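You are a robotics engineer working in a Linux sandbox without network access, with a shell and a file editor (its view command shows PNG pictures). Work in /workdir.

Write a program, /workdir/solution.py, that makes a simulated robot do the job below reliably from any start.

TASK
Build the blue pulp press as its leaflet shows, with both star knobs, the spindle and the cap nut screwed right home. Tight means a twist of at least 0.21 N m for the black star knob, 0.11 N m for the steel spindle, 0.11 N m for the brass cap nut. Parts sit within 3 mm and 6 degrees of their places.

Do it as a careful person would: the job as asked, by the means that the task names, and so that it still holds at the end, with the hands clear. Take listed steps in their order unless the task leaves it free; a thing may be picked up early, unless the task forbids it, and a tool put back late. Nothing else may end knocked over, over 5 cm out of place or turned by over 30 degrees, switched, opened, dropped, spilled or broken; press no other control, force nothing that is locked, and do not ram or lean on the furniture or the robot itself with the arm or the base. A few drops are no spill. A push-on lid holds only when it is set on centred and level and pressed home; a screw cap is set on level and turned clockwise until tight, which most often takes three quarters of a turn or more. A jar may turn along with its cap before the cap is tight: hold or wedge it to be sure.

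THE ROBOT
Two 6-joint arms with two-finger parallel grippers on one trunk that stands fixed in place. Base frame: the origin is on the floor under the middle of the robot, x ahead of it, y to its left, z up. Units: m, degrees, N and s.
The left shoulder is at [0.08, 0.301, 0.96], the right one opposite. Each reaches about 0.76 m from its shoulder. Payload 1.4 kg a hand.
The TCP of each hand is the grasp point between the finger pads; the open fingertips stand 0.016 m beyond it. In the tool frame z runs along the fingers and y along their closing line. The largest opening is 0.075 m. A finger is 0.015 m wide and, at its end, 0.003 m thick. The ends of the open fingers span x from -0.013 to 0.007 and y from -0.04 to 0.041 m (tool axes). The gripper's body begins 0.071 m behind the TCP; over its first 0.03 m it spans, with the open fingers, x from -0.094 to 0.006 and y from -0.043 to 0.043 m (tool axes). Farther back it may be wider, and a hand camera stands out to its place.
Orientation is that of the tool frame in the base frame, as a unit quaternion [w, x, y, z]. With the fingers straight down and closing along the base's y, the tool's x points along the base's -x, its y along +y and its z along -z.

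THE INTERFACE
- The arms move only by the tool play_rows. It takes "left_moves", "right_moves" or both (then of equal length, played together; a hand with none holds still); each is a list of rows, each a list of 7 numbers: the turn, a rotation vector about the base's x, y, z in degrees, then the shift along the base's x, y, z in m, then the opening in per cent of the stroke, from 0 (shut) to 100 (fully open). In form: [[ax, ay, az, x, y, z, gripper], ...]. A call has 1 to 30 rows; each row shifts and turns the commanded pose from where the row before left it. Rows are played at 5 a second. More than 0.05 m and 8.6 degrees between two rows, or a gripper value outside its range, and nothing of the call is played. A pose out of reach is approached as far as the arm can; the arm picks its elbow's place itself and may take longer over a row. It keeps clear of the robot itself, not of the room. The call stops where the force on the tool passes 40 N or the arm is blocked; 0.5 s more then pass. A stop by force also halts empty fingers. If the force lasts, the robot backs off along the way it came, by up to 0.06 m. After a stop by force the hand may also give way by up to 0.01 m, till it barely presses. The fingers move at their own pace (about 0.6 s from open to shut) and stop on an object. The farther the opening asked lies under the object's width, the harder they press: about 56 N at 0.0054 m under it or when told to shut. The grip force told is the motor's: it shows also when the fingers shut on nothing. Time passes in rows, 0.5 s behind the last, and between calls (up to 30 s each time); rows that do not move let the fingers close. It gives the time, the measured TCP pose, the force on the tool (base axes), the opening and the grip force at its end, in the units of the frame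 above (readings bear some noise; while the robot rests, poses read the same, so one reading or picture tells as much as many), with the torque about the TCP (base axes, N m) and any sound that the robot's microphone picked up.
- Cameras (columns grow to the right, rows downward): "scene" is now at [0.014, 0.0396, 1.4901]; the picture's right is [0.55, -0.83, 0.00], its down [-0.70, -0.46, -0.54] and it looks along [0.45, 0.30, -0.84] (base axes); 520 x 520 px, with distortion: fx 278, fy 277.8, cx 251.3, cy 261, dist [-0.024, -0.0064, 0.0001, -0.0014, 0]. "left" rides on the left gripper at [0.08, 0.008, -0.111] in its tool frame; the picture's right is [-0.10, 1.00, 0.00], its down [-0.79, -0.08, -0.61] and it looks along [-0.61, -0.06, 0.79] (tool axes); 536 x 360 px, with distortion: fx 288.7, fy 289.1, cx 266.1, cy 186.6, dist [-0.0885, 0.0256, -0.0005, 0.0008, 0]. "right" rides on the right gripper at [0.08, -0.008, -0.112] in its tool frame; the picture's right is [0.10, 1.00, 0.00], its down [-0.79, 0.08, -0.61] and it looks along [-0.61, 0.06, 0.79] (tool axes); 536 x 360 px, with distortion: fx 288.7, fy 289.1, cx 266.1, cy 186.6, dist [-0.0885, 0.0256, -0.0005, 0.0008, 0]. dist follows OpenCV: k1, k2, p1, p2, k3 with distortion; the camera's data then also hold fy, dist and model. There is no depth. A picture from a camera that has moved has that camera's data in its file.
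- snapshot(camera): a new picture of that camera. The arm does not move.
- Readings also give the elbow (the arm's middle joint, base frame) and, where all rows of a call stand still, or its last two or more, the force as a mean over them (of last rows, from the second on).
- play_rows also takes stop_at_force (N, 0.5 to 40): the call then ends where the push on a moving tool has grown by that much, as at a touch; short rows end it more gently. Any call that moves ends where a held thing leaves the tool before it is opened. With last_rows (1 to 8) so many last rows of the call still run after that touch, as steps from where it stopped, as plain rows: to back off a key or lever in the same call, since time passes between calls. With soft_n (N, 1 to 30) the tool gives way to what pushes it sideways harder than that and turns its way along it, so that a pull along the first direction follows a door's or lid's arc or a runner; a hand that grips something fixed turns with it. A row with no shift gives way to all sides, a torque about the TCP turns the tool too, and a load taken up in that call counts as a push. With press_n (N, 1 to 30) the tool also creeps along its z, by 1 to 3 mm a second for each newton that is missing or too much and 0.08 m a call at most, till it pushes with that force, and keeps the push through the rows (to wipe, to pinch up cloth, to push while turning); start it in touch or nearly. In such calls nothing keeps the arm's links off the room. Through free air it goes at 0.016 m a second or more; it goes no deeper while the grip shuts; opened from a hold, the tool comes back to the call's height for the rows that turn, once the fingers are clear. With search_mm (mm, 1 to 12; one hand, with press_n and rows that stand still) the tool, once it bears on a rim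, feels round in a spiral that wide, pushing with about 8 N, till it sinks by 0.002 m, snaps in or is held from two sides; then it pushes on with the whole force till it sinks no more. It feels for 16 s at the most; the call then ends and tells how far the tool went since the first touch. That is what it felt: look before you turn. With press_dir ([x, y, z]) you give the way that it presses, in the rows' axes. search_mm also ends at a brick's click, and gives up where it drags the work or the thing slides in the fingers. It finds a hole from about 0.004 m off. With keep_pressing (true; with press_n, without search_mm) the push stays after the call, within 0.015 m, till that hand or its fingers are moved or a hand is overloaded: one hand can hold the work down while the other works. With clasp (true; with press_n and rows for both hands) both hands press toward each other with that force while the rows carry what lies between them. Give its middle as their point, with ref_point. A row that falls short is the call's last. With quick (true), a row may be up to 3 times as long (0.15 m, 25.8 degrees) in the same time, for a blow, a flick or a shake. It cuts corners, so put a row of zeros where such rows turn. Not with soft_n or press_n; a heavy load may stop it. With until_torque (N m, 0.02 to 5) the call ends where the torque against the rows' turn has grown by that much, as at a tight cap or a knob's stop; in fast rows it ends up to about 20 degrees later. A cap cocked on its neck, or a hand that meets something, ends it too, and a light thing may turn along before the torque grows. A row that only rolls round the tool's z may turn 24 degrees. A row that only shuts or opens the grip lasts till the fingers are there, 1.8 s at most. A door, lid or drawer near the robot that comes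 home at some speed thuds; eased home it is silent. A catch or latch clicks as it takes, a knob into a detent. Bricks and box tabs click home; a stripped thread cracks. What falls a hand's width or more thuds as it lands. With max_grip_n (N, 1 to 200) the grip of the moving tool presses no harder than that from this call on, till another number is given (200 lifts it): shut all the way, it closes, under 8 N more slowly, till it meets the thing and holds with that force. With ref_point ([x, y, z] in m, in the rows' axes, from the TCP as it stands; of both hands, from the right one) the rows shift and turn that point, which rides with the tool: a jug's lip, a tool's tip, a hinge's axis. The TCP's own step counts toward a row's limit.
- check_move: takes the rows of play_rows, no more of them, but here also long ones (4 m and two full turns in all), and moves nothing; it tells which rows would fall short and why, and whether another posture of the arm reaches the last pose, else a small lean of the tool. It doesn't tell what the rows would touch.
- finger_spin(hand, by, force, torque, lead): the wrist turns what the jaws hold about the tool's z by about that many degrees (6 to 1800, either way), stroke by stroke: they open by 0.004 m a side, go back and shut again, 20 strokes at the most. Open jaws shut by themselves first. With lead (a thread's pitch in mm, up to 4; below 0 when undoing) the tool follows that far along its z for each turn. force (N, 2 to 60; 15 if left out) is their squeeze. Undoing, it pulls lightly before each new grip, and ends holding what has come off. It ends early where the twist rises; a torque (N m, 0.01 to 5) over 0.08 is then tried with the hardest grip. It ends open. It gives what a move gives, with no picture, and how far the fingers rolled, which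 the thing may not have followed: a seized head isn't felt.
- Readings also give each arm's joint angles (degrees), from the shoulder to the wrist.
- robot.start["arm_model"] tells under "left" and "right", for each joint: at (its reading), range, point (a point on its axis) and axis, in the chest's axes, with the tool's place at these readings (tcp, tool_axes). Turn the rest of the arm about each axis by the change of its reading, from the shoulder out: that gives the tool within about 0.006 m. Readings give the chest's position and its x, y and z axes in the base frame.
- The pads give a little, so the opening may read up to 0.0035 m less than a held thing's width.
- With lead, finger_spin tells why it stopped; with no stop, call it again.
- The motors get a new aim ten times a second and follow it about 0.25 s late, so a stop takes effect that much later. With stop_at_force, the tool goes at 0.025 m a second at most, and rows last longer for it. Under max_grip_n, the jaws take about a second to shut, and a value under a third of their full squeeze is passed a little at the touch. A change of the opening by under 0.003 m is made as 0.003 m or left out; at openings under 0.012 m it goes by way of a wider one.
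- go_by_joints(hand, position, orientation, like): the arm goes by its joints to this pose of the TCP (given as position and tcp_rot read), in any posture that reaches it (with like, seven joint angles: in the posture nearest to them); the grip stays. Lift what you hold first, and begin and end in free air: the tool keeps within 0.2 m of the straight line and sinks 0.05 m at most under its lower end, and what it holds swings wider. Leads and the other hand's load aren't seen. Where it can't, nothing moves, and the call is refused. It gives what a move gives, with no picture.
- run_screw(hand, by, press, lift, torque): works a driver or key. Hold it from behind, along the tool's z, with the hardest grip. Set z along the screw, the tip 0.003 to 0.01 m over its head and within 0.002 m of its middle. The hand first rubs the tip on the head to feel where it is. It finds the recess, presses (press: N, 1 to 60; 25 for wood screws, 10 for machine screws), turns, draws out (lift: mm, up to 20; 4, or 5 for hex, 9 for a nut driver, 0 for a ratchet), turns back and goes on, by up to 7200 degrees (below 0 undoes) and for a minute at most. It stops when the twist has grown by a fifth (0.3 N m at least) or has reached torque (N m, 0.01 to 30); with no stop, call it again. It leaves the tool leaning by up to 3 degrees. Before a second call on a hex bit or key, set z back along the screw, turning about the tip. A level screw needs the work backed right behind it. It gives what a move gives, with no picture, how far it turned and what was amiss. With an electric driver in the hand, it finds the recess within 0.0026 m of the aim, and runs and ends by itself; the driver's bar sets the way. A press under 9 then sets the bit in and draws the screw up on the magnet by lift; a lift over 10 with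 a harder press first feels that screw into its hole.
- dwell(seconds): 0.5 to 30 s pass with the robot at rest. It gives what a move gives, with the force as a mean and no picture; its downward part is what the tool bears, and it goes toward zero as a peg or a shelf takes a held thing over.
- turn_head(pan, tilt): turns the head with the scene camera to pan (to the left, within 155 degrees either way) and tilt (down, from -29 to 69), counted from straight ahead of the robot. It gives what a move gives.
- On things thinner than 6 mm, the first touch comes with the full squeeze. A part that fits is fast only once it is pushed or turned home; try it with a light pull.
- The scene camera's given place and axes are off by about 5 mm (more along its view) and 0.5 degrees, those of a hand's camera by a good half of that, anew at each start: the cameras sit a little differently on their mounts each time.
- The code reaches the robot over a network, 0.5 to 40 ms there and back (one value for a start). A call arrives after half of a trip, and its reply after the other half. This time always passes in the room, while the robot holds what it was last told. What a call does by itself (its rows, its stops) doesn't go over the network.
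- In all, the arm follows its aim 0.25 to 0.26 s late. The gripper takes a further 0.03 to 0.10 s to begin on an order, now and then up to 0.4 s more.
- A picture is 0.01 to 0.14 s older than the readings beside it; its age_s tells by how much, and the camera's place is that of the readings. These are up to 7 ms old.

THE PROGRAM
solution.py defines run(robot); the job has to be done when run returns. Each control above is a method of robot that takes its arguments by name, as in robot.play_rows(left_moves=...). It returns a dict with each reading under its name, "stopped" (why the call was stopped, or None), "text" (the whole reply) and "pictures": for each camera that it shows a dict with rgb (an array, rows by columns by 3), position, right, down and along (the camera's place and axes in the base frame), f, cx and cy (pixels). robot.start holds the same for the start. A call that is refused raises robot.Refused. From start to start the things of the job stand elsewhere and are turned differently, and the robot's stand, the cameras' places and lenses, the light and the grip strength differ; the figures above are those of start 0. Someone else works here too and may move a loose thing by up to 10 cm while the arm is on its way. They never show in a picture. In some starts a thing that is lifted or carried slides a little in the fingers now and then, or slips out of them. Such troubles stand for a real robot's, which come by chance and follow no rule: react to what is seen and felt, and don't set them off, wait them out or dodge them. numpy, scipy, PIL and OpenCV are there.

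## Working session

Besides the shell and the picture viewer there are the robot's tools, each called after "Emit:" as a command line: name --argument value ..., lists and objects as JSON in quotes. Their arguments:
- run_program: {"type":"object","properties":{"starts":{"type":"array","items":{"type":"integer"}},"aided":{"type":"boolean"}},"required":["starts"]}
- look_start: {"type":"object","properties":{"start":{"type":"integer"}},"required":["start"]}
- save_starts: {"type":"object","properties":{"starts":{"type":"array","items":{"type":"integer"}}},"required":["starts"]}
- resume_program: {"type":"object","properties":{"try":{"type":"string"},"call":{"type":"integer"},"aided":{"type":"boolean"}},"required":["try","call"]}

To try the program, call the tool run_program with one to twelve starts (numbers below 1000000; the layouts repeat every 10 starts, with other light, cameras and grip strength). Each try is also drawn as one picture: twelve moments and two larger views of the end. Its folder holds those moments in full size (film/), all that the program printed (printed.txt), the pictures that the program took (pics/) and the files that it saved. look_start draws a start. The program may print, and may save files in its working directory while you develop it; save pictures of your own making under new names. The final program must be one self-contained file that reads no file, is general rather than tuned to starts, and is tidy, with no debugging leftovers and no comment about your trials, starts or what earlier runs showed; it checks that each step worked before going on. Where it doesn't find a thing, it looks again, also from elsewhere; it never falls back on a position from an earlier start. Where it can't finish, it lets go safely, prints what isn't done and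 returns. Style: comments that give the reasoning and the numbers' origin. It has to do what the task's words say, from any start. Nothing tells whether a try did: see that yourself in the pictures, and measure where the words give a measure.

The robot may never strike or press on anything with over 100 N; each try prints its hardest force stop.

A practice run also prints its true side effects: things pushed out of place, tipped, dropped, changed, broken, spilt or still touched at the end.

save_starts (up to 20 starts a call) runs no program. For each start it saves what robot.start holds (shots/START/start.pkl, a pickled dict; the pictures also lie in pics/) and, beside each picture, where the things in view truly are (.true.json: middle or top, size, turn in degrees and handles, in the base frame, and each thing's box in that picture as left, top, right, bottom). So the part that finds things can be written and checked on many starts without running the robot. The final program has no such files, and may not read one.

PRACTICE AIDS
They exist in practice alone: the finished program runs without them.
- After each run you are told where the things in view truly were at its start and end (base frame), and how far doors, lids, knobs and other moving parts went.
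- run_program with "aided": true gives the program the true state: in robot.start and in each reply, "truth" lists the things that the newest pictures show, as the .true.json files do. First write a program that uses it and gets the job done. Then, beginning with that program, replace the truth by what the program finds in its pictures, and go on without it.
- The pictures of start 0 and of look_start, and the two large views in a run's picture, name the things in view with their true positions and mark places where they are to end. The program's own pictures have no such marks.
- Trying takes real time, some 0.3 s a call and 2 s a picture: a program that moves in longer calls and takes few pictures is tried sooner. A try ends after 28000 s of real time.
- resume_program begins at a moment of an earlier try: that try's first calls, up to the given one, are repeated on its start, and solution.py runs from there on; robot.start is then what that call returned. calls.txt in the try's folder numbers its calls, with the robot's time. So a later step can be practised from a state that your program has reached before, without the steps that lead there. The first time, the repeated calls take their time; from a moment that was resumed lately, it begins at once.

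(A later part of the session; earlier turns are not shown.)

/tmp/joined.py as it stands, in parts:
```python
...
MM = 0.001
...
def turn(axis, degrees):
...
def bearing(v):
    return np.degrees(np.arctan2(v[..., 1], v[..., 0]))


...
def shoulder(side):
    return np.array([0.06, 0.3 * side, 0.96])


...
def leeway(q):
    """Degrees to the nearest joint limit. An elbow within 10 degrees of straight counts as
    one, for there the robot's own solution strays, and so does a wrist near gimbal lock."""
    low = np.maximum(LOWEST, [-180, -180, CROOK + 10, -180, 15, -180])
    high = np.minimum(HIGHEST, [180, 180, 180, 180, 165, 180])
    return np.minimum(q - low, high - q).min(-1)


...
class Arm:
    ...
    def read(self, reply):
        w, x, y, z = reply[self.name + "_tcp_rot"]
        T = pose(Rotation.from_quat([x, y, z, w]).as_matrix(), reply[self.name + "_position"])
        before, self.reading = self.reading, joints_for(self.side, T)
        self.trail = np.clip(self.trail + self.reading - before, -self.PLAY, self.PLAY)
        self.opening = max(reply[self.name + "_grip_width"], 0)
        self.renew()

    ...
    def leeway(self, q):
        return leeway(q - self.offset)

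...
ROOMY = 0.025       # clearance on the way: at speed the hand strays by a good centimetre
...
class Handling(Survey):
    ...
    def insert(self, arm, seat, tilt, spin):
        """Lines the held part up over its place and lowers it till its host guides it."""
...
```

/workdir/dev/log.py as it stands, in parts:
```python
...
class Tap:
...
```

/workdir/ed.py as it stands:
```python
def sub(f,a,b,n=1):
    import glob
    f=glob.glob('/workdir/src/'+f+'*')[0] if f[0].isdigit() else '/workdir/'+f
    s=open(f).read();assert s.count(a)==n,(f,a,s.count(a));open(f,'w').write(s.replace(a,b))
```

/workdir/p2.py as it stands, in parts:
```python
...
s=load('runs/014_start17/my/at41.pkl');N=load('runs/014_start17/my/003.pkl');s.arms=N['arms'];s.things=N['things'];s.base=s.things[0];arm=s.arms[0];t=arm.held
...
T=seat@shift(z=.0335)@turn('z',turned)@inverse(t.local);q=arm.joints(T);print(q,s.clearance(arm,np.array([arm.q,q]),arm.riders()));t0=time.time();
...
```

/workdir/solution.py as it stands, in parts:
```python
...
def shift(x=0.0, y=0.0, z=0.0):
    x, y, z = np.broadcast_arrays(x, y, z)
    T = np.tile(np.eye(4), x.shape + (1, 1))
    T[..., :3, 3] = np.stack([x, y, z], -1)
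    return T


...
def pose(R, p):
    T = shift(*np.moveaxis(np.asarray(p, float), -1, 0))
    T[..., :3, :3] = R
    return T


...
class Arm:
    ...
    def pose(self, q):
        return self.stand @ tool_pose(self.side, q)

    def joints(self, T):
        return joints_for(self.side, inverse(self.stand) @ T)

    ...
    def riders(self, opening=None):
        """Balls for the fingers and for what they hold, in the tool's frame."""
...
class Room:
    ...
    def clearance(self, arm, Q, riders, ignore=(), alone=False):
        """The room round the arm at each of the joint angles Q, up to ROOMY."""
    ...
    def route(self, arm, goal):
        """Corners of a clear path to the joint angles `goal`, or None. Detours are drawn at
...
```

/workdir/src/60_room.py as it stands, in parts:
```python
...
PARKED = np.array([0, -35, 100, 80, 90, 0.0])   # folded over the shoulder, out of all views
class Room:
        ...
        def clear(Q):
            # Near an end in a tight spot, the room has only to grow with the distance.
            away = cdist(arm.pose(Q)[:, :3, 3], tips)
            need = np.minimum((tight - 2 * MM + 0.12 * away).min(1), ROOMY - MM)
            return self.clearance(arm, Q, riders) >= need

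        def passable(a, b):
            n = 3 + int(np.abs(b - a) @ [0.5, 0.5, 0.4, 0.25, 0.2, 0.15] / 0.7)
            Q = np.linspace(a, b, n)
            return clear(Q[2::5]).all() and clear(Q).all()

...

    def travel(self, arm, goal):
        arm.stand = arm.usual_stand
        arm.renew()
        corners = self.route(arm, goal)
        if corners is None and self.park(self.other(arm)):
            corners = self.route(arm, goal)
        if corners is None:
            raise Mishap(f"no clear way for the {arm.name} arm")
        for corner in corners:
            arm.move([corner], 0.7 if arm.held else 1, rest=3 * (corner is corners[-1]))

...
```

```bash
cd /workdir && cat src/70*.py src/80*.py
```

```text
# ------------------------------------------------------ getting to know robot and table

class Survey(Room):
    """Finds the base, measures the robot's own errors against it, then finds the parts."""

    def find_base(self):
        pan, tilt = self.robot.start["head pan, tilt"]
        for more in (0, 25, -25):
            if more:
                self.robot.turn_head(pan=pan + more, tilt=tilt)
            view = self.look()
            chart = Chart([view], shift(0.48, 0, self.table), (0.8, 1.4))
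            for T in chart.candidates("base", np.eye(4), range(-180, 180, 5), 3):
                base = Thing("base", SHAPES["base"], T)
                found = fit([view], [base], [base], {base: spread((0, 0, 3), (5, 5, 10))},
                            (4, 3, 3, 2, 2))[0]
                if found[base] > 0.5 and chart.colour_share(base, []) > 0.6:
                    self.base, self.things, self.table = base, [base], T[2, 3]
                    self.guess = base.T
                    return view
        raise Mishap("the base is nowhere to be seen")

    def fit_mount(self, arm, views):
        """The camera's true place on the hand, from where its pictures show the fingers."""
        camera, copies = Frame(arm.mount), [copy.copy(view) for view in views]
        for view in copies:
            view.camera, view.hands, view.balls = camera, [], view.balls[:0]
        fingers = Thing("fingers", finger_outlines(arm.side, arm.opening), np.eye(4))
        fit(copies, [fingers], [], {camera: spread(0.3, 4)}, (16, 16, 12, 12, 8, 8, 5, 5, 3, 2, 2))
        arm.mount = camera.T
        for view in views:
            seen_from = view.camera.T
            view.camera.local = arm.mount
            view.camera.parent.T = seen_from @ inverse(arm.mount)

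    def sight_base(self, arm, visited):
        """Takes a picture of the whole base from a posture unlike those visited, and finds
        from it where the hand truly is. The readings may be 6 degrees off at first."""
        centre = carried(self.base.T, [0, -0.02, 0.04])
        Q, cameras = self.vantages(arm, centre, 0.22, 0.55)
        distance = norm(cameras[:, :3, 3] - centre)
        merit = self.share_in_view(arm, cameras, carried(self.base.T, self.base.shape.skin[::9]))
        merit = merit ** 3 / distance ** 2
        if visited:
            merit *= cdist(Q * [2, 1, 1, 1, 1, 0.5], np.array(visited) * [2, 1, 1, 1, 1, 0.5]).min(1)
        self.travel(arm, Q[merit.argmax()])
        view, hand = self.look(arm), arm.hand
        right, down, along = view.camera.T[:3, :3].T
        eye, aim = view.eye - hand.T[:3, 3], centre - hand.T[:3, 3]
        for step, n in ((0.5, 12), (0.3, 3)):
            hunt([view], [self.base], self.things, hand, twist_grid(
                (turning(right, step, eye), n), (turning(down, step, eye), n),
                (turning(unit(aim - eye), 3 * step, eye), 2)))
        found, _, doubt = fit([view], [self.base], self.things, {hand: spread(2, 12)})
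        return view, found[self.base], doubt[hand]

    def solve_offsets(self, sightings):
        """The arms' errors and the base's pose that explain all sightings of the base best.
        The sizes expected of them were measured against the level table; flexing leaves
        about 0.6 mm and 0.15 degrees that none of them explains."""
        taken = [(self.arms.index(arm), angles, inverse(self.base.T) @ view.camera.parent.T,
                  np.linalg.inv(np.linalg.cholesky(doubt + spread(0.15, 0.6) ** 2)))
                 for arm, angles, view, doubt in sightings]

        def errors(x):
            offsets = x[:12].reshape(2, 6) * [1.3, 0.8, 0.8, 1.8, 1.8, 1.8]
            askew = x[12:24].reshape(2, 6) @ spread((0.4, 0.4, 0), (6, 6, 2)) - [0, 1.1, 0, 0, 0, 0]
            seats = [shift(*shoulder(arm.side)) for arm in self.arms]
            stands = [nudged(T, twist) @ inverse(T) for T, twist in zip(seats, askew)]
            return offsets, stands, nudged(self.guess, spread((0, 0, 1), (10, 10, 8))[:, 2:] @ x[24:])

        def misfit(x):
            offsets, stands, base = errors(x)
            return np.concatenate([x] + [
                weight @ gap(base @ seen, stands[i] @ tool_pose(self.arms[i].side, angles + offsets[i]))
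                for i, angles, seen, weight in taken])

        x = least_squares(misfit, np.zeros(28), loss="soft_l1", f_scale=2).x
        offsets, stands, self.base.T = errors(x)
        self.table = self.base.T[2, 3]
        for (_, _, view, _), (_, _, seen, _) in zip(sightings, taken):
            view.camera.parent.T = self.base.T @ seen
        for arm, offset, stand in zip(self.arms, offsets, stands):
            arm.offset, arm.stand, arm.usual_stand = offset, stand, stand
            arm.renew()
        return misfit(x)

    def calibrate(self):
        """Six good sightings for each arm; returns their pictures."""
        sightings = []
        for arm in self.arms:
            visited, views = [], []
            while len(views) < 6:
                if len(visited) == 12:
                    raise Mishap(f"the {arm.name} hand gets no clear picture of the base")
                view, found, doubt = self.sight_base(arm, visited)
                visited.append(arm.q)
                if found > 0.5:
                    views.append(view)
                    sightings.append((arm, arm.q - arm.offset, view, doubt))
                    self.fit_mount(arm, views)
                    self.solve_offsets(sightings)
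            self.park(arm)
        return [view for _, _, view, _ in sightings]

    def glance(self, point):
        """A picture of a place on the table, from as steeply above as the nearer arm gets."""
        arm = min(self.arms, key=lambda a: norm(shoulder(a.side) - point))
        Q, cameras = self.vantages(arm, point, 0.25, 0.5)
        x, y = grid(*[np.linspace(-0.12, 0.12, 7)] * 2)
        sight = cameras[:, :3, 3] - point
        merit = self.share_in_view(arm, cameras, point + np.c_[x, y, 0 * x]) ** 2
        self.travel(arm, Q[(merit * sight[:, 2] / norm(sight) ** 3).argmax()])
        return self.look(arm)

    def find_leaflet(self, views):
        """The board that carries the leaflet leans behind the press. Its drawings would pass
        for parts, and the hands must stay off it."""
        board = Thing("leaflet", SHAPES["leaflet"], self.base.T @ shift(y=0.2))
        known, back = [self.base, board], self.base.T[:3, 1]
        hunt(views, [board], known, board, twist_grid((sliding(back, 3), 30), (turning(UP, 0.7), 25)))
        hunt(views, [board], known, board,
             twist_grid((sliding(board.T[:3, 0], 2), 100), (sliding(back, 2), 2)))
        if fit(views, [board], known, {board: spread((0, 0, 1), (5, 5, 0))}, (4, 3, 2))[0][board] > 0.5:
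            self.things.append(board)

    def likeness(self, thing, views):
        """Lays a thing on the pictures that show it best; tells how well it fits them."""
        known = [t for t in self.things if t is not thing] + [thing]
        best = sorted(views, key=lambda v: -v.edges(thing, known)[3].sum())[:5]
        found, in_view, _ = fit(best, [thing], known, {thing: spread((0, 0, 8), (4, 4, 0))},
                                (4, 3, 2, 2))
        return found[thing] * (in_view[thing] > 15)

    def spot(self, name, chart, count=4):
        """The best match for a part in a chart, with its likeness."""
        rest = LYING if name == "spindle" else np.eye(4)
        matches = [(0, None)]
        for T in chart.candidates(name, rest, YAWS.get(name, [0]), count):
            thing = Thing(name, SHAPES[name], T)
            merit = self.likeness(thing, chart.views) * min(chart.colour_share(thing, self.things) / 0.5, 1)
            if not any(overlap(thing, other) for other in self.things):
                matches.append((merit, thing))
        self.log = [round(m, 2) for m, _ in matches[1:]]
        return max(matches, key=lambda match: match[0])

    def chart(self, views, origin, size):
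        return Chart(views, origin, size, [t for t in self.things if t.name != "holder"])

    def find_clutter(self, views):
        """Other things on the table: where all pictures see a colour that no known part has."""
        chart = Chart(views, self.base.T, (1.3, 0.5), self.things)
        solid, points = True, [np.array([[0, 0, 0.0]])]
        for z in range(8, 140, 16):
            solid = solid & (chart.layer(z, "vivid").real > 0.8)
            i, j = np.nonzero(cv2.erode(np.uint8(solid), np.ones((3, 3)))[::2, ::2])
            points += [chart.place(2 * i, 2 * j, (z + more) * MM)[:, :3, 3] for more in (0, 16)]
        self.clutter = cKDTree(np.concatenate(points))

    def place_view(self, view):
        """Corrects a hand's picture by the things that are known."""
        known = [t for t in self.things if t.name not in ("leaflet", "spindle")]
        fit([view], known, self.things, {view.camera.parent: spread(0.4, 3)}, (6, 4, 3, 2))
        return view

    def find_again(self, thing):
        """Looks for a thing that has been moved: round its last place, then everywhere."""
        self.things.remove(thing)
        last, views = np.r_[thing.T[:2, 3], self.table], []
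        for size, points in (((0.34, 0.34), [last, last]),):
            views += [self.place_view(self.glance(point)) for point in points]
            merit, found = self.spot(thing.name, self.chart(views, shift(*last), size))
            self.note("again", thing.name, self.log)
            if merit > 0.4:
                thing.parent, thing.local = None, found.T
                self.things.append(thing)
                return
        raise Mishap(f"the {thing.name} is nowhere to be seen")

    def survey(self):
        for arm in self.arms:
            self.park(arm)
        views = [self.find_base()] + self.calibrate()
        fit(views[:1], [self.base], self.things, {self.head: spread(0.5, 5)})
        for x in (-0.25, 0.27):
            views += [self.glance(carried(self.base.T, [x, y, 0])) for y in (-0.1, 0.1)]
            for arm in self.arms:
                self.park(arm)
        self.find_parts(views)
        return views

    def find_parts(self, views):
        self.find_leaflet(views)
        # Each round leaves out what the ones before have found: the faintest parts come last.
        for names in (("yoke", "holder", "ram", "wheel", "knob", "knob", "nut", "dish", "basket", "disc"),
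                      ("cup", "pillar", "pillar"), ("spindle",)):
            chart = self.chart(views, self.base.T, (0.9, 0.48))
            for name in names:
                merit, thing = self.spot(name, chart)
                print(name, self.log)
                if thing:
                    self.things.append(thing)
        self.find_clutter(views)
        self.surveyed = True


UP = np.array([0, 0, 1.0])
LYING = at(z=14.5) @ turn("y", 90) @ at(z=-44)      # the spindle, balanced on its collar
YAWS = dict(knob=range(0, 72, 12), dish=range(0, 360, 10), yoke=range(0, 180, 5),
            holder=range(0, 360, 5), spindle=range(0, 180, 6))


def overlap(a, b):
    inside = b.shape.distance(carried(inverse(b.T) @ a.T, a.shape.skin)) < -1 * MM
    apart = norm(carried(a.T, a.shape.centre) - carried(b.T, b.shape.centre))
    return inside.mean() > 0.1 or (apart < 15 * MM and "holder" not in (a.name, b.name))


# ------------------------------------------------------------------- taking and setting down
# The press stands too far off for fingers that point straight down. So the hand is tilted
# about its closing line: the pads stay upright, and a part stays as level as it was taken.

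PINCH = 8 * MM                      # where the pads hold a part, beyond the TCP
TILTS = np.arange(5.0, 66, 5)
SPINS = np.arange(0.0, 360, 7.5)
FINE = np.array([1.2, 1.2, 1.5, 0.4 * MM, 0.4 * MM, 2.5 * MM])     # the fits leave about 1 mm
FAIR = np.array([2, 2, 3, 1.2 * MM, 1.2 * MM, 3 * MM])


def grasp(name, tilt, spin):
    """The tool's pose in a part's frame."""
    return at(z=PARTS[name].pinch) @ turn("z", spin) @ turn("y", -tilt) @ DOWN @ shift(z=-PINCH)


def gape(name):
    """The fingers' opening to take a part."""
    return min(PARTS[name].width * MM + 0.018, WIDEST)


def top(thing):
    return carried(thing.T, thing.shape.skin)[:, 2].max()


class Handling(Survey):

    def ease(self, arm, tools, opening, rises, ignore=()):
        """How comfortably an arm reaches tool poses, and those `rises` above them: 0 where
        it can't, and 1 with 15 degrees to each joint's limit and 8 mm round the hand."""
        shape = tools.shape[:-2]
        Q = arm.joints(shift(z=np.array(rises))[:, None] @ tools.reshape(-1, 4, 4))
        ease = np.clip((arm.leeway(Q).min(0) - 2) / 13, 0, 1)
        for q in Q:
            if ease.any():
                room = self.clearance(arm, q[ease > 0], finger_balls(opening), ignore, alone=True)
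                ease[ease > 0] = np.minimum(ease[ease > 0], np.clip((room - MM) / (7 * MM), 0, 1))
        return ease.reshape(shape)

    def ease_of_grasps(self, arm, thing, T, rise, seated=False):
        """A table over tilts and spins, for a part at the pose T."""
        part = PARTS[thing.name]
        tilt, spin = np.meshgrid(TILTS, SPINS, indexing="ij")
        opening = min(part.width * MM + 0.008, WIDEST) if seated else gape(thing.name)
        ease = self.ease(arm, T @ grasp(thing.name, tilt, spin), opening,
                         (0, rise / 2, rise), [thing])
        if thing.name == "yoke":
            ease *= np.abs(wrapped(spin, 180)) < 25     # the fingers must clear the bar
        if thing.name == "dish":
            ease *= tilt <= 50                          # and the dish's wall
        return ease

    def best_carry(self, thing, start, goal, rise, seated):
        """The one grasp that serves best both at `start` and at `goal`:
        (merit, arm, tilt, spin at the start, spin at the goal)."""
        period = len(SPINS) // PARTS[thing.name].turns if PARTS[thing.name].turns else 1
        i, j = np.meshgrid(*[np.arange(len(SPINS))] * 2, indexing="ij")
        options = []
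        for arm in self.arms:
            taking = self.ease_of_grasps(arm, thing, start, 0.05)
            if taking.any():
                setting = self.ease_of_grasps(arm, thing, goal, rise, seated)
                a, b = (neighbourly(e) for e in (taking, setting))
                merit = np.sqrt(a[:, :, None] * b[:, None]) * ((i - j) % period == 0)
                merit *= 1 - (TILTS[:, None, None] - 25) ** 2 / 4000
                t, a, b = np.unravel_index(merit.argmax(), merit.shape)
                options.append((merit.max(), arm, TILTS[t], SPINS[a], SPINS[b]))
        return max(options, key=lambda option: option[0], default=(0, None, 0, 0, 0))

    def near(self, point, radius=0.2):
        return [t for t in self.things if t.name not in ("leaflet", "spindle") and
                norm(carried(t.T, t.shape.centre) - point) < radius + t.shape.radius]

    def eye_on(self, arm, thing, reach):
        """Finds, in a new picture, where a thing on the table is from the hand."""
        view = self.look(arm)
        x, y, z = np.eye(3)
        hunt([view], [thing], self.things, arm.hand,
             twist_grid(*[(sliding(axis, 1.5), reach) for axis in view.camera.T[:3, :2].T]))
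        others = [t for t in self.near(thing.T[:3, 3]) if t is not thing]
        freedom = {arm.hand: spread(0.4, 3), thing: spread((0, 0, 5), (3, 3, 0))}
        freedom.update({t: spread((0, 0, 1), (2, 2, 0)) for t in others if t.parent is None
                        and t is not self.base})
        found = fit([view], [thing] + others, self.things, freedom, (6, 6, 4, 4, 3, 2, 2))[0]
        arm.believe()
        self.note("eye", view, thing, found[thing])
        return found[thing]

    def take(self, arm, thing, tilt, spin):
        part, point = PARTS[thing.name], np.array([0, 0, PINCH])
        tool = lambda rise: shift(z=rise) @ thing.T @ grasp(thing.name, tilt, spin)
        clear = top(thing) - carried(tool(0), point)[2] + 0.018     # fingertips over its top
        arm.asked = gape(thing.name)
        self.travel(arm, arm.joints(tool(clear + 0.03)))
        if self.eye_on(arm, thing, 6) < 0.3:
            raise Mishap(f"the {thing.name} is not where it was")
        arm.move(arm.line(tool(clear)), 0.5)
        self.eye_on(arm, thing, 2)
        arm.trim(tool(clear), FAIR, point)
        arm.move(arm.line(tool(3 * MM)), 0.25)
        arm.trim(tool(0.5 * MM), np.r_[FAIR[:5], MM], point)
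        arm.grip(0, part.squeeze)
        self.note("grip", gap(tool(0), arm.hand.T), arm.opening)
        if abs(arm.opening - (part.width - 1) * MM) > 4 * MM:
            arm.grip(gape(thing.name))
            arm.move(arm.line(shift(z=clear + 0.02) @ arm.hand.T), 0.5)
            raise Mishap(f"the fingers missed the {thing.name}")
        thing.attach(arm.hand)
        arm.held = thing
        # The pads have centred it and set it square to themselves.
        x, y, z = carried(thing.local, [0, 0, part.pinch * MM])
        axis = thing.local[:3, 2]
        square = np.degrees(np.cross(axis, unit(axis * [1, 0, 1])))
        thing.local = nudged(thing.local @ at(z=part.pinch), np.r_[square, 0, -y, 0]) @ at(z=-part.pinch)
        arm.move(arm.line(shift(z=0.05) @ arm.hand.T), 0.4)
        self.check_hold(arm)

    def slip(self, arm, mm, degrees):
        """The freedom of a part between the pads: it may slide along them and swing about
        the closing line."""
        thing, (x, y, z) = arm.held, arm.hand.T[:3, :3].T
        pinch = carried(arm.hand.T, [0, 0, PINCH]) - thing.T[:3, 3]
        spun = {"knob": 10, "dish": 2, "yoke": 1}.get(thing.name, 0)
        return np.array([sliding(x, mm), sliding(z, mm), turning(y, degrees, pinch),
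                         sliding(y, 1 if thing.name == "knob" else 0.4), turning(x, 0.3, pinch),
                         turning(z, 0.3, pinch), turning(thing.T[:3, 2], spun)]).T

    def check_hold(self, arm):
        thing, view = arm.held, self.look(arm)
        A = self.slip(arm, 1, 1.5).T
        hunt([view], [thing], [thing], thing, twist_grid(
            (A[0], 4), (A[1], 3), (A[2], 3), (A[6], 3 * (thing.name == "knob"))))
        found = fit([view], [thing], [thing], {thing: self.slip(arm, 1.5, 2)}, (6, 4, 4, 3, 2, 2))[0]
        self.note("hold", view, thing, found[thing])
        if found[thing] < 0.25:
            raise Mishap(f"the {thing.name} is not seen in the hand")

    def post_watcher(self, arm, point):
        """A hand's camera looks along its fingers and can't tell depth; so the other hand
        watches from the side. Tells whether it found a place for that."""
        watcher, thing = self.other(arm), arm.held
        watcher.asked = WIDEST
        Q, cameras = self.vantages(watcher, point, 0.15, 0.36, 30000)
        eyes, own = cameras[:, :3, 3], carried(arm.hand.T, arm.mount[:3, 3]) - point
        skin = carried(thing.T, thing.shape.skin)
        P = np.r_[skin[::1 + len(skin) // 20], point + Tube.ring(0.02, 0)[0][::6]]
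        hands, balls = self.in_the_way(watcher)
        known = [t for t in self.things if t is not thing] + [hands[1 + self.arms.index(arm)]]
        merit = self.share_in_view(watcher, cameras, P) ** 2 / norm(eyes - point)
        merit *= 0.1 + np.abs(np.sin(np.radians(bearing(eyes - point) - bearing(own))))
        best = np.argsort(-merit)[:60]
        merit = [merit[k] * in_sight(P, eyes[k], known, balls).mean() ** 2 for k in best]
        if len(best):
            self.travel(watcher, Q[best[np.argmax(merit)]])
        return len(best) > 0

    def sight_hold(self, arm, watched, reach):
        """Fits the hands and the held part against the press, in new pictures."""
        thing, arms = arm.held, [arm, self.other(arm)][:1 + watched]
        views = [self.look(a) for a in arms]
        press = [t for t in self.things if self.base in t.chain()]
        for view in views if reach else ():
            hunt([view], press, self.things, view.camera.parent, twist_grid(
                *[(sliding(axis, 1.2), reach) for axis in view.camera.T[:3, :2].T]))
        freedom = {a.hand: spread(0.4, 3) if reach else spread(0.2, 1.5) for a in arms}
        freedom[thing] = self.slip(arm, 1.5, 2)
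        freedom.update({t: spread((0, 0, 0.3), (0.3, 0.3, 0.3)) for t in press if t is not self.base})
        found, _, doubt = fit(views, press + [thing], self.things, freedom, (6, 6, 4, 4, 3, 3, 2, 2))
        for a in arms:
            a.believe()
        self.note("sight", views, press + [thing], (found[self.base], found[thing]))
        return found[self.base], found[thing]

    def tool_for(self, arm, T):
        """The tool pose that brings the held part to the pose T, or to the one of its like
        turned poses that needs least turning."""
        turns = PARTS[arm.held.name].turns
        spin = bearing((inverse(T) @ arm.held.T)[:3, 0])
        spin -= wrapped(spin, 360 / turns) if turns else 0
        return T @ turn("z", spin) @ inverse(arm.held.local)

    def height(self, thing, seat):
        return carried(inverse(seat), thing.T[:3, 3])[2]

    def insert(self, arm, seat, tilt, spin):
        """Lines the held part up over its place and lowers it till its host guides it."""
        thing = arm.held
        part = PARTS[thing.name]
        entry, point = part.entry * MM, lambda: thing.local[:3, 3]
        planned = seat.T @ grasp(thing.name, tilt, spin)
        turned = bearing((inverse(seat.T) @ planned @ thing.local)[:3, 0])
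        turned -= wrapped(turned, 360 / part.turns) if part.turns else 0
        tool = lambda rise: seat.T @ shift(z=rise) @ turn("z", turned) @ inverse(thing.local)
        self.travel(arm, arm.joints(tool(entry + 0.03)))
        arm.move(arm.line(tool(entry + 0.014)), 0.3)
        watched = self.post_watcher(arm, carried(seat.T, [0, 0, entry]))
        self.sight_hold(arm, watched, 6)
        for attempt in range(6):
            # The last millimetres are left to the shoulder alone, while friction holds the rest.
            def poised(rise):
                q = arm.joints(tool(entry))
                q[1] += rise / jacobian(arm.side, q, tool(entry)[:3, 3])[5, 1]
                return q

            for look in range(3):
                goal = arm.pose(poised(5 * MM))
                if norm(gap(arm.hand.T, goal)[3:]) > 4 * MM:
                    arm.move([arm.joints(goal)], 0.15)
                left = arm.trim(goal, FINE, point())
                self.sight_hold(arm, watched, 0)
                miss = gap(thing.T, arm.pose(poised(5 * MM)) @ thing.local)
                self.note("miss", miss, left)
                if np.abs(miss / FINE).max() < 1.4:
                    break
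            q = arm.q.copy()
            q[1] = poised(-min(entry + 2 * MM, 8 * MM))[1]
            arm.move([q], 0.04, free=False)
            depth = entry - self.height(thing, seat.T)
            self.note("depth", depth, gap(thing.T, seat.T))
            if depth > min(entry - 1.2 * MM, 3.5 * MM):
                return tool
            arm.move([poised(6 * MM)], 0.15, free=False)
        raise Mishap(f"the {thing.name} won't go in")

    def release(self, arm, parent, rise):
        thing = arm.held
        arm.grip(arm.opening + 0.009)
        arm.held = None
        thing.attach(parent)
        arm.play([arm.reading + arm.lead(arm.q, np.zeros(6))])
        arm.move(arm.line(shift(z=rise) @ arm.hand.T), 0.3)

    def fit_part(self, thing, seat):
        part = PARTS[thing.name]
        merit, arm, tilt, spin, spin_there = self.best_carry(
            thing, thing.T, seat.T, part.entry * MM + 0.03, True)
        self.note("plan", thing.name, merit, arm and arm.name, tilt, spin, spin_there)
        if merit == 0:
            raise Mishap(f"no grasp serves the {thing.name}")
        self.park(self.other(arm))
        try:
            self.take(arm, thing, tilt, spin)
        except Mishap:
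            if arm.held:
                raise
            self.find_again(thing)
            return self.fit_part(thing, seat)
        tool = self.insert(arm, seat, tilt, spin_there)
        return arm, tool

    def note(self, *what):
        pass


def neighbourly(ease):
    """Prefers the middle of a range of good spins."""
    return np.where(ease > 0, 0.6 * ease + 0.4 * np.mean(
        [np.roll(ease, k, 1) for k in range(-4, 5)], 0), 0)
```

```bash
cd /workdir && cat dev/log.py dev/t_go.py build.py ed.py off.py v.py p2.py; nproc; free -g
```

```text
import pickle, time, traceback
np.set_printoptions(suppress=True,precision=2,linewidth=170)
class Tap:
    def __init__(s,robot):
        s.r=robot;s.start=robot.start;s.Refused=robot.Refused;s.calls=[];s.truth={};s.last=robot.start;s.t0=time.time();s.note(robot.start)
    def note(s,r):
        T=r.get('truth') or []
        s.now=T
        for t in T: s.truth[(t['name'],tuple(np.round(t['centre'],3)))]=t
    def __getattr__(s,n):
        if n.startswith('__'): raise AttributeError(n)
        f=getattr(s.r,n)
        def g(**k):
            r=f(**k);s.note(r)
            if 't' in r and 'left_position' in r:s.last=r
            s.calls.append((n,k,{a:b for a,b in r.items() if a not in('pictures',)}));return r
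        return g
    def __reduce__(s): return (dict,())
MOVES=[]
_move=Arm.move
def move(self,corners,pace=1.0,free=True,**k):
    q0=self.q.copy();_move(self,corners,pace,free,**k)
    MOVES.append(dict(arm=self.name,q0=q0,goal=np.array(corners[-1]),q=self.q.copy(),aim=self.aim.copy(),read=self.reading.copy(),way=self.way.copy(),free=free,held=self.held and self.held.name,rest=k.get('rest',3),pace=pace))
Arm.move=move
def _gs(s): return {k:v for k,v in s.__dict__.items() if k!='slope'}
def _ss(s,d): s.__dict__.update(d);s.slope=slopes(s.rgb)
View.__getstate__=_gs;View.__setstate__=_ss
class Pk(pickle.Pickler):
    def persistent_id(s,o):
        if isinstance(o,Shape):
            for k,v in SHAPES.items():
                if v is o:return 'S'+k
        if o is TRUNK:return 'T'
        if isinstance(o,Tap):return 'R'
    def reducer_override(s,o):
        if isinstance(o,type) and o.__name__ in globals() and globals()[o.__name__] is o and o.__module__==Shape.__module__: return (eval,("__import__('builtins').SOL['%s']"%o.__name__,))
        return NotImplemented
import builtins;builtins.SOL=globals()
def dump(o,f):
    with open(f,'wb') as h: Pk(h).dump(o)
LOGF=open('dev.txt','w')
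def say(*a): print(*a,file=LOGF,flush=True)
import os
os.makedirs('my',exist_ok=True)
def overlay(v,subjects,things,sc=2,gamma=0.8):
    im=cv2.resize((255*(v.rgb/255.)**gamma).astype(np.uint8),None,fx=sc,fy=sc,interpolation=cv2.INTER_CUBIC)
    for t in subjects:
        P,uv,n,sh=v.edges(t,things)
        if not len(P):continue
        d,w=v.match(uv,n,2)
        for p,ok in zip(uv,(abs(d)<1)&(w>0.1)):
            x,y=((p+.5)*sc-.5).round().astype(int);im[y:y+2,x:x+2]=(0,255,0) if ok else (255,0,0)
    return im
NOTE=[0]
def fmt(x):
    if isinstance(x,np.ndarray) and x.shape==(6,): return str((x*[1,1,1,1e3,1e3,1e3]).round(1))
    if isinstance(x,(float,np.floating)): return '%.4f'%x if abs(x)<.1 else '%.2f'%x
    if isinstance(x,(tuple,list)): return ' '.join(map(fmt,x))
    return str(x)
def note(s,kind,*a):
    if a and (isinstance(a[0],View) or isinstance(a[0],list) and isinstance(a[0][0],View)):
        V=a[0] if isinstance(a[0],list) else [a[0]];S=a[1] if isinstance(a[1],list) else [a[1]];NOTE[0]+=1
        for i,v in enumerate(V): cv2.imwrite('my/%03d_%d.jpg'%(NOTE[0],i),overlay(v,S,s.things)[:,:,::-1])
        dump(dict(kind=kind,views=V,subjects=S,things=s.things,truth=s.robot.now,arms=s.arms),'my/%03d.pkl'%NOTE[0])
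        a=('#%d'%NOTE[0],)+a[2:]
        if S[-1].parent in [x.hand for x in s.arms]: a+=('inhand',(carried(S[-1].local,[0,0,PARTS[S[-1].name].pinch*MM])*1e3).round(1),np.degrees(np.arctan2(-S[-1].local[0,2],-S[-1].local[2,2])).round(1))
    say('[%d]'%(len(s.robot.calls)+s.robot.base),kind,fmt(a))
Handling.note=note
Tap.base=0
_trim=Arm.trim
def trim(s,goal,slack,point=np.zeros(3),**k):
    o=[];p=s.play
    def play(*a,**k):
        p(*a,**k);o.append((gap(s.hand.T@shift(*point),goal@shift(*point))[3:]*1e3).round(1).tolist())
    o.append((gap(s.hand.T@shift(*point),goal@shift(*point))[3:]*1e3).round(1).tolist())
    s.play=play
    try: r=_trim(s,goal,slack,point,**k)
    finally: del s.play
    say('   trim',str(o[:-1]).replace(' ','').replace('],[',' '),'rot',gap(s.hand.T,goal)[:3].round(1));return r
Arm.trim=trim
def checkpoint(s,tag):
    n=len(s.robot.calls)+s.robot.base;dump(s,'my/at%d.pkl'%n);say('== checkpoint',tag,n,'t',s.robot.last['t'])
class Up(pickle.Unpickler):
    def persistent_load(s,k): return SHAPES[k[1:]] if k[0]=='S' else TRUNK if k=='T' else s.R
def restore(R,f):
    u=Up(open(f,'rb'));u.R=R;R.base=int(f.split('/at')[1][:-4]);return u.load()
def truth_of(s,name):
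    return [(t['centre'],t.get('yaw'),t.get('tilt')) for t in s.robot.now if t['name'].endswith(name)]
def run(robot):
    R=Tap(robot);s=Handling(R)
    import io,contextlib
    if robot.start['t']>1: s=restore(R,open('/workdir/resume.txt').read().strip())
    else:
        with contextlib.redirect_stdout(io.StringIO()): V=s.survey()
        dump(dict(s=s,V=V,truth=list(R.truth.values()),moves=MOVES),'log.pkl')
        checkpoint(s,'survey')
    done={t.name:t for t in s.things if s.base in t.chain()}
    try:
      for name in('cup','dish','disc','basket','ram','pillar','yoke'):
        part=PARTS[name]
        for loc in part.seats[sum(t.name==name and t.parent is s.base for t in s.things):]:
            thing=[t for t in s.things if t.name==name and t.parent is None][0];seat=Frame(loc,done[part.host])
            arm,tool=s.fit_part(thing,seat)
            if s.height(thing,seat.T)>2*MM: arm.move(arm.line(tool(-1*MM)),0.2,free=False)
            s.note('seat',gap(thing.T,seat.T))
            spin=bearing((inverse(seat.T)@thing.T)[:3,0])
            s.release(arm,s.base,0.045 if name!='pillar' else .08)
            thing.T=seat.T@turn('z',spin);done[name]=thing
            v=s.look(arm);press=[t for t in s.things if s.base in t.chain()]
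            f=fit([v],press,s.things,{arm.hand:spread(.3,2),thing:spread((0,0,2),(1,1,1))})[0]
            s.note('set',v,press,f[thing],gap(seat.T,thing.T),truth_of(s,name))
            checkpoint(s,name)
    except Exception: say(traceback.format_exc())
"""build.py [dev file ...]: joins src/ (and dev files) into solution.py"""
import glob,sys,os
def source(): return ''.join(open(f).read() for f in sorted(glob.glob('/workdir/src/*.py')))
if __name__=='__main__':
    s=source()+''.join('\n\n'+open(f).read() for f in sys.argv[1:])
    compile(s,'solution.py','exec');open('/workdir/solution.py','w').write(s);print(len(s.split('\n')),'lines')
def sub(f,a,b,n=1):
    import glob
    f=glob.glob('/workdir/src/'+f+'*')[0] if f[0].isdigit() else '/workdir/'+f
    s=open(f).read();assert s.count(a)==n,(f,a,s.count(a));open(f,'w').write(s.replace(a,b))
"""offline helpers: from off import *"""
import sys,types,pickle,json,glob,time,os
import build
_m=types.ModuleType('solution');sys.modules['solution']=_m
open('/tmp/joined.py','w').write(build.source())
exec(compile(build.source(),'/tmp/joined.py','exec'),_m.__dict__)
globals().update({k:v for k,v in _m.__dict__.items() if not k.startswith('__')})
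from sheet import sheet,crop
np.set_printoptions(suppress=True,precision=2,linewidth=170)
class Still:
    def __init__(s,n): s.start=pickle.load(open(f'/workdir/shots/{n}/start.pkl','rb'))
    def snapshot(s,camera): return s.start
def true_things(T):
    out=[]
    for t in T:
        n=t['name'].split()[-1]
        if n not in SHAPES: continue
        c=np.array(t['centre']);Y=turn('z',t.get('yaw',0)+0.)
        if n=='spindle' and t.get('tilt',0)>30: P=shift(*c)@Y@turn('y',-t['tilt'])@at(z=-43)
        else:
            z=t['foot_top_z'][0] if 'foot_top_z' in t else c[2]-SHAPES[n].centre[2]
            P=shift(c[0],c[1],z)@Y@at(y={'base':29.5,'dish':14}.get(n,0))
        out.append(Thing(n,SHAPES[n],P))
    return out
def shot_truth(n):
    th={}
    for c in ['scene','left','right']:
        for t in json.load(open(f'/workdir/shots/{n}/pics/000_{c}.true.json'))['things']: th[(t['name'],tuple(t['centre']))]=t
    return list(th.values())
def overlay(v,subjects,things,sc=2,gamma=0.75,box=None):
    im=cv2.resize((255*(v.rgb/255.)**gamma).astype(np.uint8),None,fx=sc,fy=sc,interpolation=cv2.INTER_CUBIC)
    for t in subjects:
        P,uv,n,sh=v.edges(t,things)
        if not len(P):continue
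        d,w=v.match(uv,n,2)
        for p,ok in zip(uv,(abs(d)<1)&(w>0.1)):
            x,y=((p+.5)*sc-.5).round().astype(int);im[y:y+1+(sc>2),x:x+1+(sc>2)]=(0,255,0) if ok else (255,0,0)
    if box is not None:
        c=((v.project(box[0])+.5)*sc).astype(int);h=int(box[1]*sc);im=cv2.getRectSubPix(im,(2*h,2*h),(float(c[0]),float(c[1])))
    return im
import builtins;builtins.SOL=_m.__dict__
def _ss(s,d): s.__dict__.update(d);s.slope=slopes(s.rgb)
View.__setstate__=_ss
class Up(pickle.Unpickler):
    def persistent_load(s,k): return SHAPES[k[1:]] if k[0]=='S' else TRUNK if k=='T' else None
def load(f): return Up(open(f,'rb')).load()
"""v.py rundir id[:i] ... [-c cols] [-z]: sheet of noted overlays, cropped round the subject"""
import sys
from off import *
a=sys.argv[1:];d=glob.glob('runs/'+a[0])[0];ims=[];lab=[];H=int(os.environ.get('H',90));sc=int(os.environ.get('S',2))
for k in a[1:]:
    n=int(k.split(':')[0]);N=load(d+'/my/%03d.pkl'%n);t=N['subjects'][-1]
    for i,v in enumerate(N['views']):
        if ':' in k and int(k.split(':')[1])!=i:continue
        ims.append(overlay(v,[] if os.environ.get('RAW') else N['subjects'],N['things'],sc,0.8,(carried(t.T,t.shape.centre),H) if H else None));lab.append('%d:%d %s'%(n,i,N['kind']))
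sheet(ims,lab,int(os.environ.get('C',min(len(ims),4))))
from off import *
s=load('runs/014_start17/my/at41.pkl');N=load('runs/014_start17/my/003.pkl');s.arms=N['arms'];s.things=N['things'];s.base=s.things[0];arm=s.arms[0];t=arm.held
seat=s.base.T@PARTS['cup'].seats[0];T=seat@shift(z=.0335)@turn('z',90.)@grasp('cup',35.,0.)
q=arm.joints(T);print(q,arm.q,s.clearance(arm,np.array([arm.q,q]),arm.riders()))
print(s.clearance(arm,np.linspace(arm.q,q,20),arm.riders())*1e3)

turned=bearing((inverse(seat)@seat@grasp('cup',35.,90.)@t.local)[:3,0]);print(turned)
T=seat@shift(z=.0335)@turn('z',turned)@inverse(t.local);q=arm.joints(T);print(q,s.clearance(arm,np.array([arm.q,q]),arm.riders()));t0=time.time();
for z in (0,.01,.02,.03,.05,.08,.1,.14,.18):
    Q=arm.joints(shift(z=z)@T)[None];print(z,arm.leeway(Q),s.clearance(arm,Q,arm.riders())*1e3,[(t.name,round(1e3*d[0],1)) for t in s.things+[TRUNK] for d in[(lambda c,r:(t.shape.distance(carried(inverse(t.T),c[0]))-r).min(keepdims=True))(*arm.balls(Q,arm.riders()))] if d<.025])
2
               total        used        free      shared  buff/cache   available
Mem:               3           0           3           0           0           3
Swap:              0           0           0
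```

```bash
cd /workdir && cat >> p2.py <<'E'
import solution
T0=arm.hand.T
print('start',arm.q,'goal',q)
ends=np.array([arm.q,q]);riders=arm.riders();tight=s.clearance(arm,ends,riders);tips=arm.pose(ends)[:,:3,3]
for z in (.1,.14,.18):
    a=arm.joints(shift(z=z)@T);Q=np.linspace(q,a,12);print(z,s.clearance(arm,Q,riders)*1e3,cdist(arm.pose(Q)[:,:3,3],tips)[:,1]*1e3)
t0=time.time();print(s.route(arm,q),time.time()-t0)
E
python3 p2.py
```

```text
[ 40.64  34.66 104.15  14.11 111.61  35.67] [ 4.03 62.84 53.6  30.2  92.43  3.23] [0.03 0.  ]
[ 25.    25.    25.    25.    25.    25.    25.    20.08   9.21  -4.14  -9.17 -13.9   -6.73 -12.92  -9.8   -2.09  -1.92  -2.63  -1.82   4.2 ]
0.29591133647098933
[ 40.77  34.25 103.79  15.95 110.98  36.17] [0.03 0.01]
0 [52.37] [9.3] [('base', np.float64(9.3))]
0.01 [52.37] [10.14] [('base', np.float64(10.1))]
0.02 [52.38] [11.18] [('base', np.float64(11.2))]
0.03 [52.38] [17.86] [('base', np.float64(17.9))]
0.05 [52.39] [25.] []
0.08 [52.41] [25.] []
0.1 [50.3] [25.] []
0.14 [41.74] [25.] []
0.18 [32.69] [25.] []
start [ 4.03 62.84 53.6  30.2  92.43  3.23] goal [ 40.77  34.25 103.79  15.95 110.98  36.17]
0.1 [ 9.3   9.18  8.71 13.67 21.53 25.   25.   25.   25.   25.   25.   25.  ] [  0.     8.84  17.73  26.69  35.69  44.74  53.85  62.99  72.19  81.42  90.69 100.  ]
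0.14 [ 9.3   8.21 11.15 22.04 25.   25.   25.   25.   25.   25.   25.   25.  ] [  0.    12.28  24.66  37.15  49.74  62.42  75.18  88.02 100.92 113.9  126.92 140.  ]
0.18 [ 9.3   6.86 15.99 25.   25.   25.   25.   25.   25.   25.   25.   25.  ] [  0.    15.77  31.7   47.78  63.99  80.33  96.77 113.3  129.9  146.57 163.27 180.  ]
None 4.928817510604858
```

```bash
cd /workdir && cat > e.py <<'E'
from ed import sub
sub('60',"need = np.minimum((tight - 2 * MM + 0.12 * away).min(1), ROOMY - MM)","need = np.minimum((tight - 3 * MM + 0.3 * np.maximum(away - 0.03, 0)).min(1), ROOMY - MM)")
E
python3 e.py && python3 p2.py | tail -1 && python3 build.py dev/log.py dev/t_go.py && echo /workdir/runs/014_start17/my/at41.pkl > resume.txt; ls runs/014_start17/my; head -c 600 runs/014_start17/dev.txt
```

```text
None 4.531234502792358
1839 lines
001.pkl
001_0.jpg
002.pkl
002_0.jpg
003.pkl
003_0.jpg
at41.pkl
yoke [np.float64(0.76), np.float64(0.27), np.float64(0.23), np.float64(0.06)]
holder [np.float64(0.86), np.float64(0.35), np.float64(0.36), np.float64(0.14)]
ram [np.float64(0.7), np.float64(0.23), np.float64(0.21), np.float64(0.18)]
wheel [np.float64(0.54), np.float64(0.14), np.float64(0.07), np.float64(0.11)]
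knob [np.float64(0.65), np.float64(0.57), np.float64(0.23), np.float64(0.21)]
knob [np.float64(0.57), np.float64(0.23)]
nut [np.float64(0.72), np.float64(0.27), np.float64(0.21), np.float64(0.21)]
dish [np.float64(0.61), np.float64(0.22), np.float64(0.18), np.float64(0.16)]
basket [np.f
```

Emit:
resume_program --try "014_start17" --call 41 --aided true

```text
start 17: the program crashed; ended at 114 s after 0 calls; force stops 0; side effects: none; picture: runs/015_start17/film.png
truly, at the start (base frame, m): white drip cup middle [0.656, 0.257, 0.756], turned 130.0 degrees; steel juice dish middle [0.338, 0.242, 0.751], turned -132.0 degrees; white drain disc middle [0.345, 0.086, 0.747], turned -115.0 degrees; steel press basket middle [0.476, 0.185, 0.77], turned -167.0 degrees; wooden ram middle [0.512, 0.308, 0.77], turned 81.0 degrees; steel pillar middle [0.503, -0.17, 0.78], turned 39.0 degrees; steel pillar middle [0.597, 0.052, 0.78], turned -100.0 degrees; blue yoke middle [0.329, -0.063, 0.751], turned -91.0 degrees; red hand wheel middle [0.364, -0.28, 0.752], turned -97.0 degrees; black star knob middle [0.468, -0.343, 0.75], turned -132.0 degrees; black star knob middle [0.488, -0.278, 0.75], turned -18.0 degrees; steel spindle middle [0.608, -0.123, 0.755], turned -104.0 degrees; brass cap nut middle [0.485, -0.216, 0.75], turned 117.0 degrees; blue press base middle [0.481, 0.03, 0.828], turned -90.0 degrees; orange bottle middle [0.382, 0.41, 0.78], turned -103.0 degrees; yellow bottle middle [0.454, 0.41, 0.78], turned -89.0 degrees
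truly, at the end (base frame, m): white drip cup middle [0.656, 0.257, 0.756], turned 130.0 degrees; steel juice dish middle [0.338, 0.242, 0.751], turned -132.0 degrees; white drain disc middle [0.345, 0.086, 0.747], turned -115.0 degrees; steel press basket middle [0.476, 0.185, 0.77], turned -167.0 degrees; wooden ram middle [0.512, 0.308, 0.77], turned 81.0 degrees; steel pillar middle [0.503, -0.17, 0.78], turned 39.0 degrees; steel pillar middle [0.597, 0.052, 0.78], turned -100.0 degrees; blue yoke middle [0.329, -0.063, 0.751], turned -91.0 degrees; red hand wheel middle [0.364, -0.28, 0.752], turned -97.0 degrees; black star knob middle [0.468, -0.343, 0.75], turned -132.0 degrees; black star knob middle [0.488, -0.278, 0.75], turned -18.0 degrees; steel spindle middle [0.608, -0.123, 0.755], turned -104.0 degrees; brass cap nut middle [0.485, -0.216, 0.75], turned 117.0 degrees; orange bottle middle [0.382, 0.41, 0.78], turned -103.0 degrees; green bottle middle [0.346, 0.474, 0.78], turned -110.0 degrees; yellow bottle middle [0.454, 0.41, 0.78], turned -89.0 degrees
Traceback (most recent call last):
  File "solution.py", line 1815, in run
    R=Tap(robot);s=Handling(R)
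                   ~~~~~~~~^^^
  File "solution.py", line 1104, in __init__
    self.arms = [Arm(robot, name) for name in SIDES]
                 ~~~^^^^^^^^^^^^^
  File "solution.py", line 940, in __init__
    self.mount = inverse(self.hand.T) @ camera_pose(robot.start["pictures"][name])
                                                    ~~~~~~~~~~~~~~~~~~~~~~~^^^^^^
KeyError: 'left'
```

```bash
cd /workdir && cat > p3.py <<'E'
exec(open('p2.py').read().split('import solution')[0].replace('print(','(lambda *a:0)('))
ends=np.array([arm.q,q]);riders=arm.riders()
T0=arm.hand.T
print(s.clearance(arm,ends,riders))
a=arm.joints(shift(z=.18)@T0);b=arm.joints(shift(z=.18)@T);print(arm.leeway(a),arm.leeway(b))
for u,v in((arm.q,a),(a,b),(b,q)):print(s.clearance(arm,np.linspace(u,v,20),riders)*1e3)
print(s.clutter.maxes,s.table,[ (t.name,t.T[:3,3]) for t in s.things])
E
python3 p3.py
```

```text
[0.03 0.01]
-10.513802318462826 32.69364644877771
[25. 25. 25. 25. 25. 25. 25. 25. 25. 25. 25. 25. 25. 25. 25. 25. 25. 25. 25. 25.]
[25. 25. 25. 25. 25. 25. 25. 25. 25. 25. 25. 25. 25. 25. 25. 25. 25. 25. 25. 25.]
[25.   25.   25.   25.   25.   25.   25.   25.   25.   25.   25.   25.   25.   25.   25.   20.7  12.29  6.8   8.15  9.3 ]
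[0.62 0.68 0.85] 0.7347411500584202 [('base', array([0.52, 0.03, 0.73])), ('leaflet', array([ 0.66, -0.05,  0.73])), ('yoke', array([ 0.34, -0.06,  0.73])), ('holder', array([ 0.51, -0.13,  0.73])), ('ram', array([0.52, 0.31, 0.73])), ('wheel', array([ 0.37, -0.28,  0.73])), ('knob', array([ 0.5 , -0.27,  0.73])), ('knob', array([ 0.48, -0.34,  0.73])), ('nut', array([ 0.5 , -0.21,  0.73])), ('dish', array([0.36, 0.24, 0.73])), ('basket', array([0.48, 0.19, 0.73])), ('disc', array([0.35, 0.09, 0.73])), ('cup', array([0.67, 0.26, 0.78])), ('pillar', array([ 0.51, -0.17,  0.73])), ('pillar', array([0.61, 0.06, 0.73])), ('spindle', array([ 0.61, -0.16,  0.75]))]
```

```bash
cd /workdir && cat >> p3.py <<'E'
tips=arm.pose(ends)[:,:3,3];tight=s.clearance(arm,ends,riders)
for z in (.03,.06,.1):
  Q=np.linspace(arm.joints(shift(z=z)@T),q,12);away=cdist(arm.pose(Q)[:,:3,3],tips)
  print(z,(s.clearance(arm,Q,riders)-np.minimum((tight - 3 * MM + 0.3 * np.maximum(away - 0.03, 0)).min(1), ROOMY - MM))*1e3)
print(s.route(arm,q))
E
python3 p3.py | tail -4; sed -n '/def route/,/return None/p' /tmp/joined.py | head -20
```

```text
0.03 [11.55  9.31  7.28  5.55  4.28  3.63  3.58  3.6   3.45  2.88  2.92  3.  ]
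0.06 [ 9.7  11.36 13.01 14.67 15.72 12.36  8.5   4.79  3.05  3.22  2.69  3.  ]
0.1 [ 1.    1.    3.27  6.04  8.8  11.54 14.27 13.52  7.37  2.4   2.87  3.  ]
None
    def route(self, arm, goal):
        """Corners of a clear path to the joint angles `goal`, or None. Detours are drawn at
        random, upwards and towards the shoulder only: no picture vouches for the far side."""
        riders, ends = arm.riders(), np.array([arm.q, goal])
        tips = arm.pose(ends)[:, :3, 3]
        tight = self.clearance(arm, ends, riders)

        def clear(Q):
            # Near an end in a tight spot, the room has only to grow with the distance.
            away = cdist(arm.pose(Q)[:, :3, 3], tips)
            need = np.minimum((tight - 3 * MM + 0.3 * np.maximum(away - 0.03, 0)).min(1), ROOMY - MM)
            return self.clearance(arm, Q, riders) >= need

        def passable(a, b):
            n = 3 + int(np.abs(b - a) @ [0.5, 0.5, 0.4, 0.25, 0.2, 0.15] / 0.7)
            Q = np.linspace(a, b, n)
            return clear(Q[2::5]).all() and clear(Q).all()

        if passable(*ends):
            return [goal]
```

```bash
cd /workdir && cat > e.py <<'E'
from ed import sub
s=open('/workdir/src/60_room.py').read()
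a=s.index("        if passable(*ends):");b=s.index("    def travel(")
s=s[:a]+'''        def shortest(Q):
            Q = np.r_[ends, Q]
            length, checked = cdist(*[Q * [1, 1, 0.8, 0.5, 0.4, 0.3]] * 2) + 3, set()
            while (before := dijkstra(length, indices=0, return_predecessors=True)[1])[1] >= 0:
                nodes = [1]
                while nodes[0] != 0:
                    nodes.insert(0, before[nodes[0]])
                for a, b in zip(nodes, nodes[1:]):
                    if (a, b) not in checked and not passable(Q[a], Q[b]):
                        length[a, b] = length[b, a] = np.inf
                        break
                    checked.add((a, b))
                else:
                    return list(Q[nodes[1:]])
            return None

        if passable(*ends):
            return [goal]
        n = 400
        T = arm.pose(ends[0] + self.dice.uniform(-0.6, 1.6, (n, 1)).clip(0, 1) * (ends[1] - ends[0]))
        swing = turn("z", bearing(T[:, :3, 3] - shoulder(arm.side)))[:, :3, :3]
        step = self.dice.uniform([-1, -0.4, -0.1], [0.1, 0.4, 1], (n, 3))
        step *= self.dice.uniform(0.03, 0.3, (n, 1))
        T[:, :3, 3] += (swing @ step[..., None])[..., 0]
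        over_ends = shift(z=np.array([0.03, 0.06, 0.1, 0.14, 0.18]))[:, None] @ arm.pose(ends)
        Q = arm.joints(np.r_[over_ends.reshape(-1, 4, 4), T])
        Q = Q[arm.leeway(Q) > 4]
        Q = Q[clear(Q)]
        folded = [PARKED + [q[0], 0, 0, 0, 0, 0] for q in ends]
        return shortest(Q[:24]) or shortest(np.r_[Q[:60], folded])

'''+s[b:]
open('/workdir/src/60_room.py','w').write(s)
sub('dev/t_go.py',"R=Tap(robot);s=Handling(R)","R=Tap(robot)")
sub('dev/t_go.py',"    else:\n        with","    else:\n        s=Handling(R)\n        with")
E
python3 e.py && time python3 p3.py | tail -1 && python3 build.py dev/log.py dev/t_go.py
```

```text
[array([11.24, 24.5 , 96.79, 25.82, 96.37,  9.29]), array([ 36.61,  16.38, 108.04,  28.21, 109.1 ,  32.21]), array([ 40.77,  34.25, 103.79,  15.95, 110.98,  36.17])]
1841 lines
real	0m1.779s
user	0m2.051s
sys	0m0.093s
```

Emit:
resume_program --try "014_start17" --call 41 --aided true

```text
start 17: the program ran to its end; ended at 812 s after 460 calls; force stops 0; side effects: none; picture: runs/016_start17/film.png
truly, at the start (base frame, m): white drip cup middle [0.656, 0.257, 0.756], turned 130.0 degrees; steel juice dish middle [0.338, 0.242, 0.751], turned -132.0 degrees; white drain disc middle [0.345, 0.086, 0.747], turned -115.0 degrees; steel press basket middle [0.476, 0.185, 0.77], turned -167.0 degrees; wooden ram middle [0.512, 0.308, 0.77], turned 81.0 degrees; steel pillar middle [0.503, -0.17, 0.78], turned 39.0 degrees; steel pillar middle [0.597, 0.052, 0.78], turned -100.0 degrees; blue yoke middle [0.329, -0.063, 0.751], turned -91.0 degrees; red hand wheel middle [0.364, -0.28, 0.752], turned -97.0 degrees; black star knob middle [0.468, -0.343, 0.75], turned -132.0 degrees; black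 star knob middle [0.488, -0.278, 0.75], turned -18.0 degrees; steel spindle middle [0.608, -0.123, 0.755], turned -104.0 degrees; brass cap nut middle [0.485, -0.216, 0.75], turned 117.0 degrees; blue press base middle [0.481, 0.03, 0.828], turned -90.0 degrees; orange bottle middle [0.382, 0.41, 0.78], turned -103.0 degrees; yellow bottle middle [0.454, 0.41, 0.78], turned -89.0 degrees
truly, at the end (base frame, m): steel press basket middle [0.508, 0.03, 0.826], turned -147.0 degrees; wooden ram middle [0.508, 0.028, 0.84], turned 40.0 degrees; steel pillar middle [0.511, 0.105, 0.842], turned 39.0 degrees; steel pillar middle [0.511, -0.045, 0.842], turned -72.0 degrees; blue yoke middle [0.51, 0.029, 0.893], turned -90.0 degrees; red hand wheel middle [0.364, -0.28, 0.752], turned -97.0 degrees; black star knob middle [0.468, -0.343, 0.75], turned -132.0 degrees; black star knob middle [0.488, -0.278, 0.75], turned -18.0 degrees; steel spindle middle [0.608, -0.123, 0.755], turned -104.0 degrees; brass cap nut middle [0.485, -0.216, 0.75], turned 117.0 degrees; blue press base middle [0.481, 0.03, 0.828], turned -90.0 degrees; wooden parts holder middle [0.505, -0.13, 0.763], turned -90.0 degrees; leaflet middle [0.747, -0.069, 0.873], turned -90.0 degrees; yellow bottle middle [0.454, 0.41, 0.78], turned -89.0 degrees; pink bottle middle [0.526, 0.41, 0.78], turned -75.0 degrees
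```

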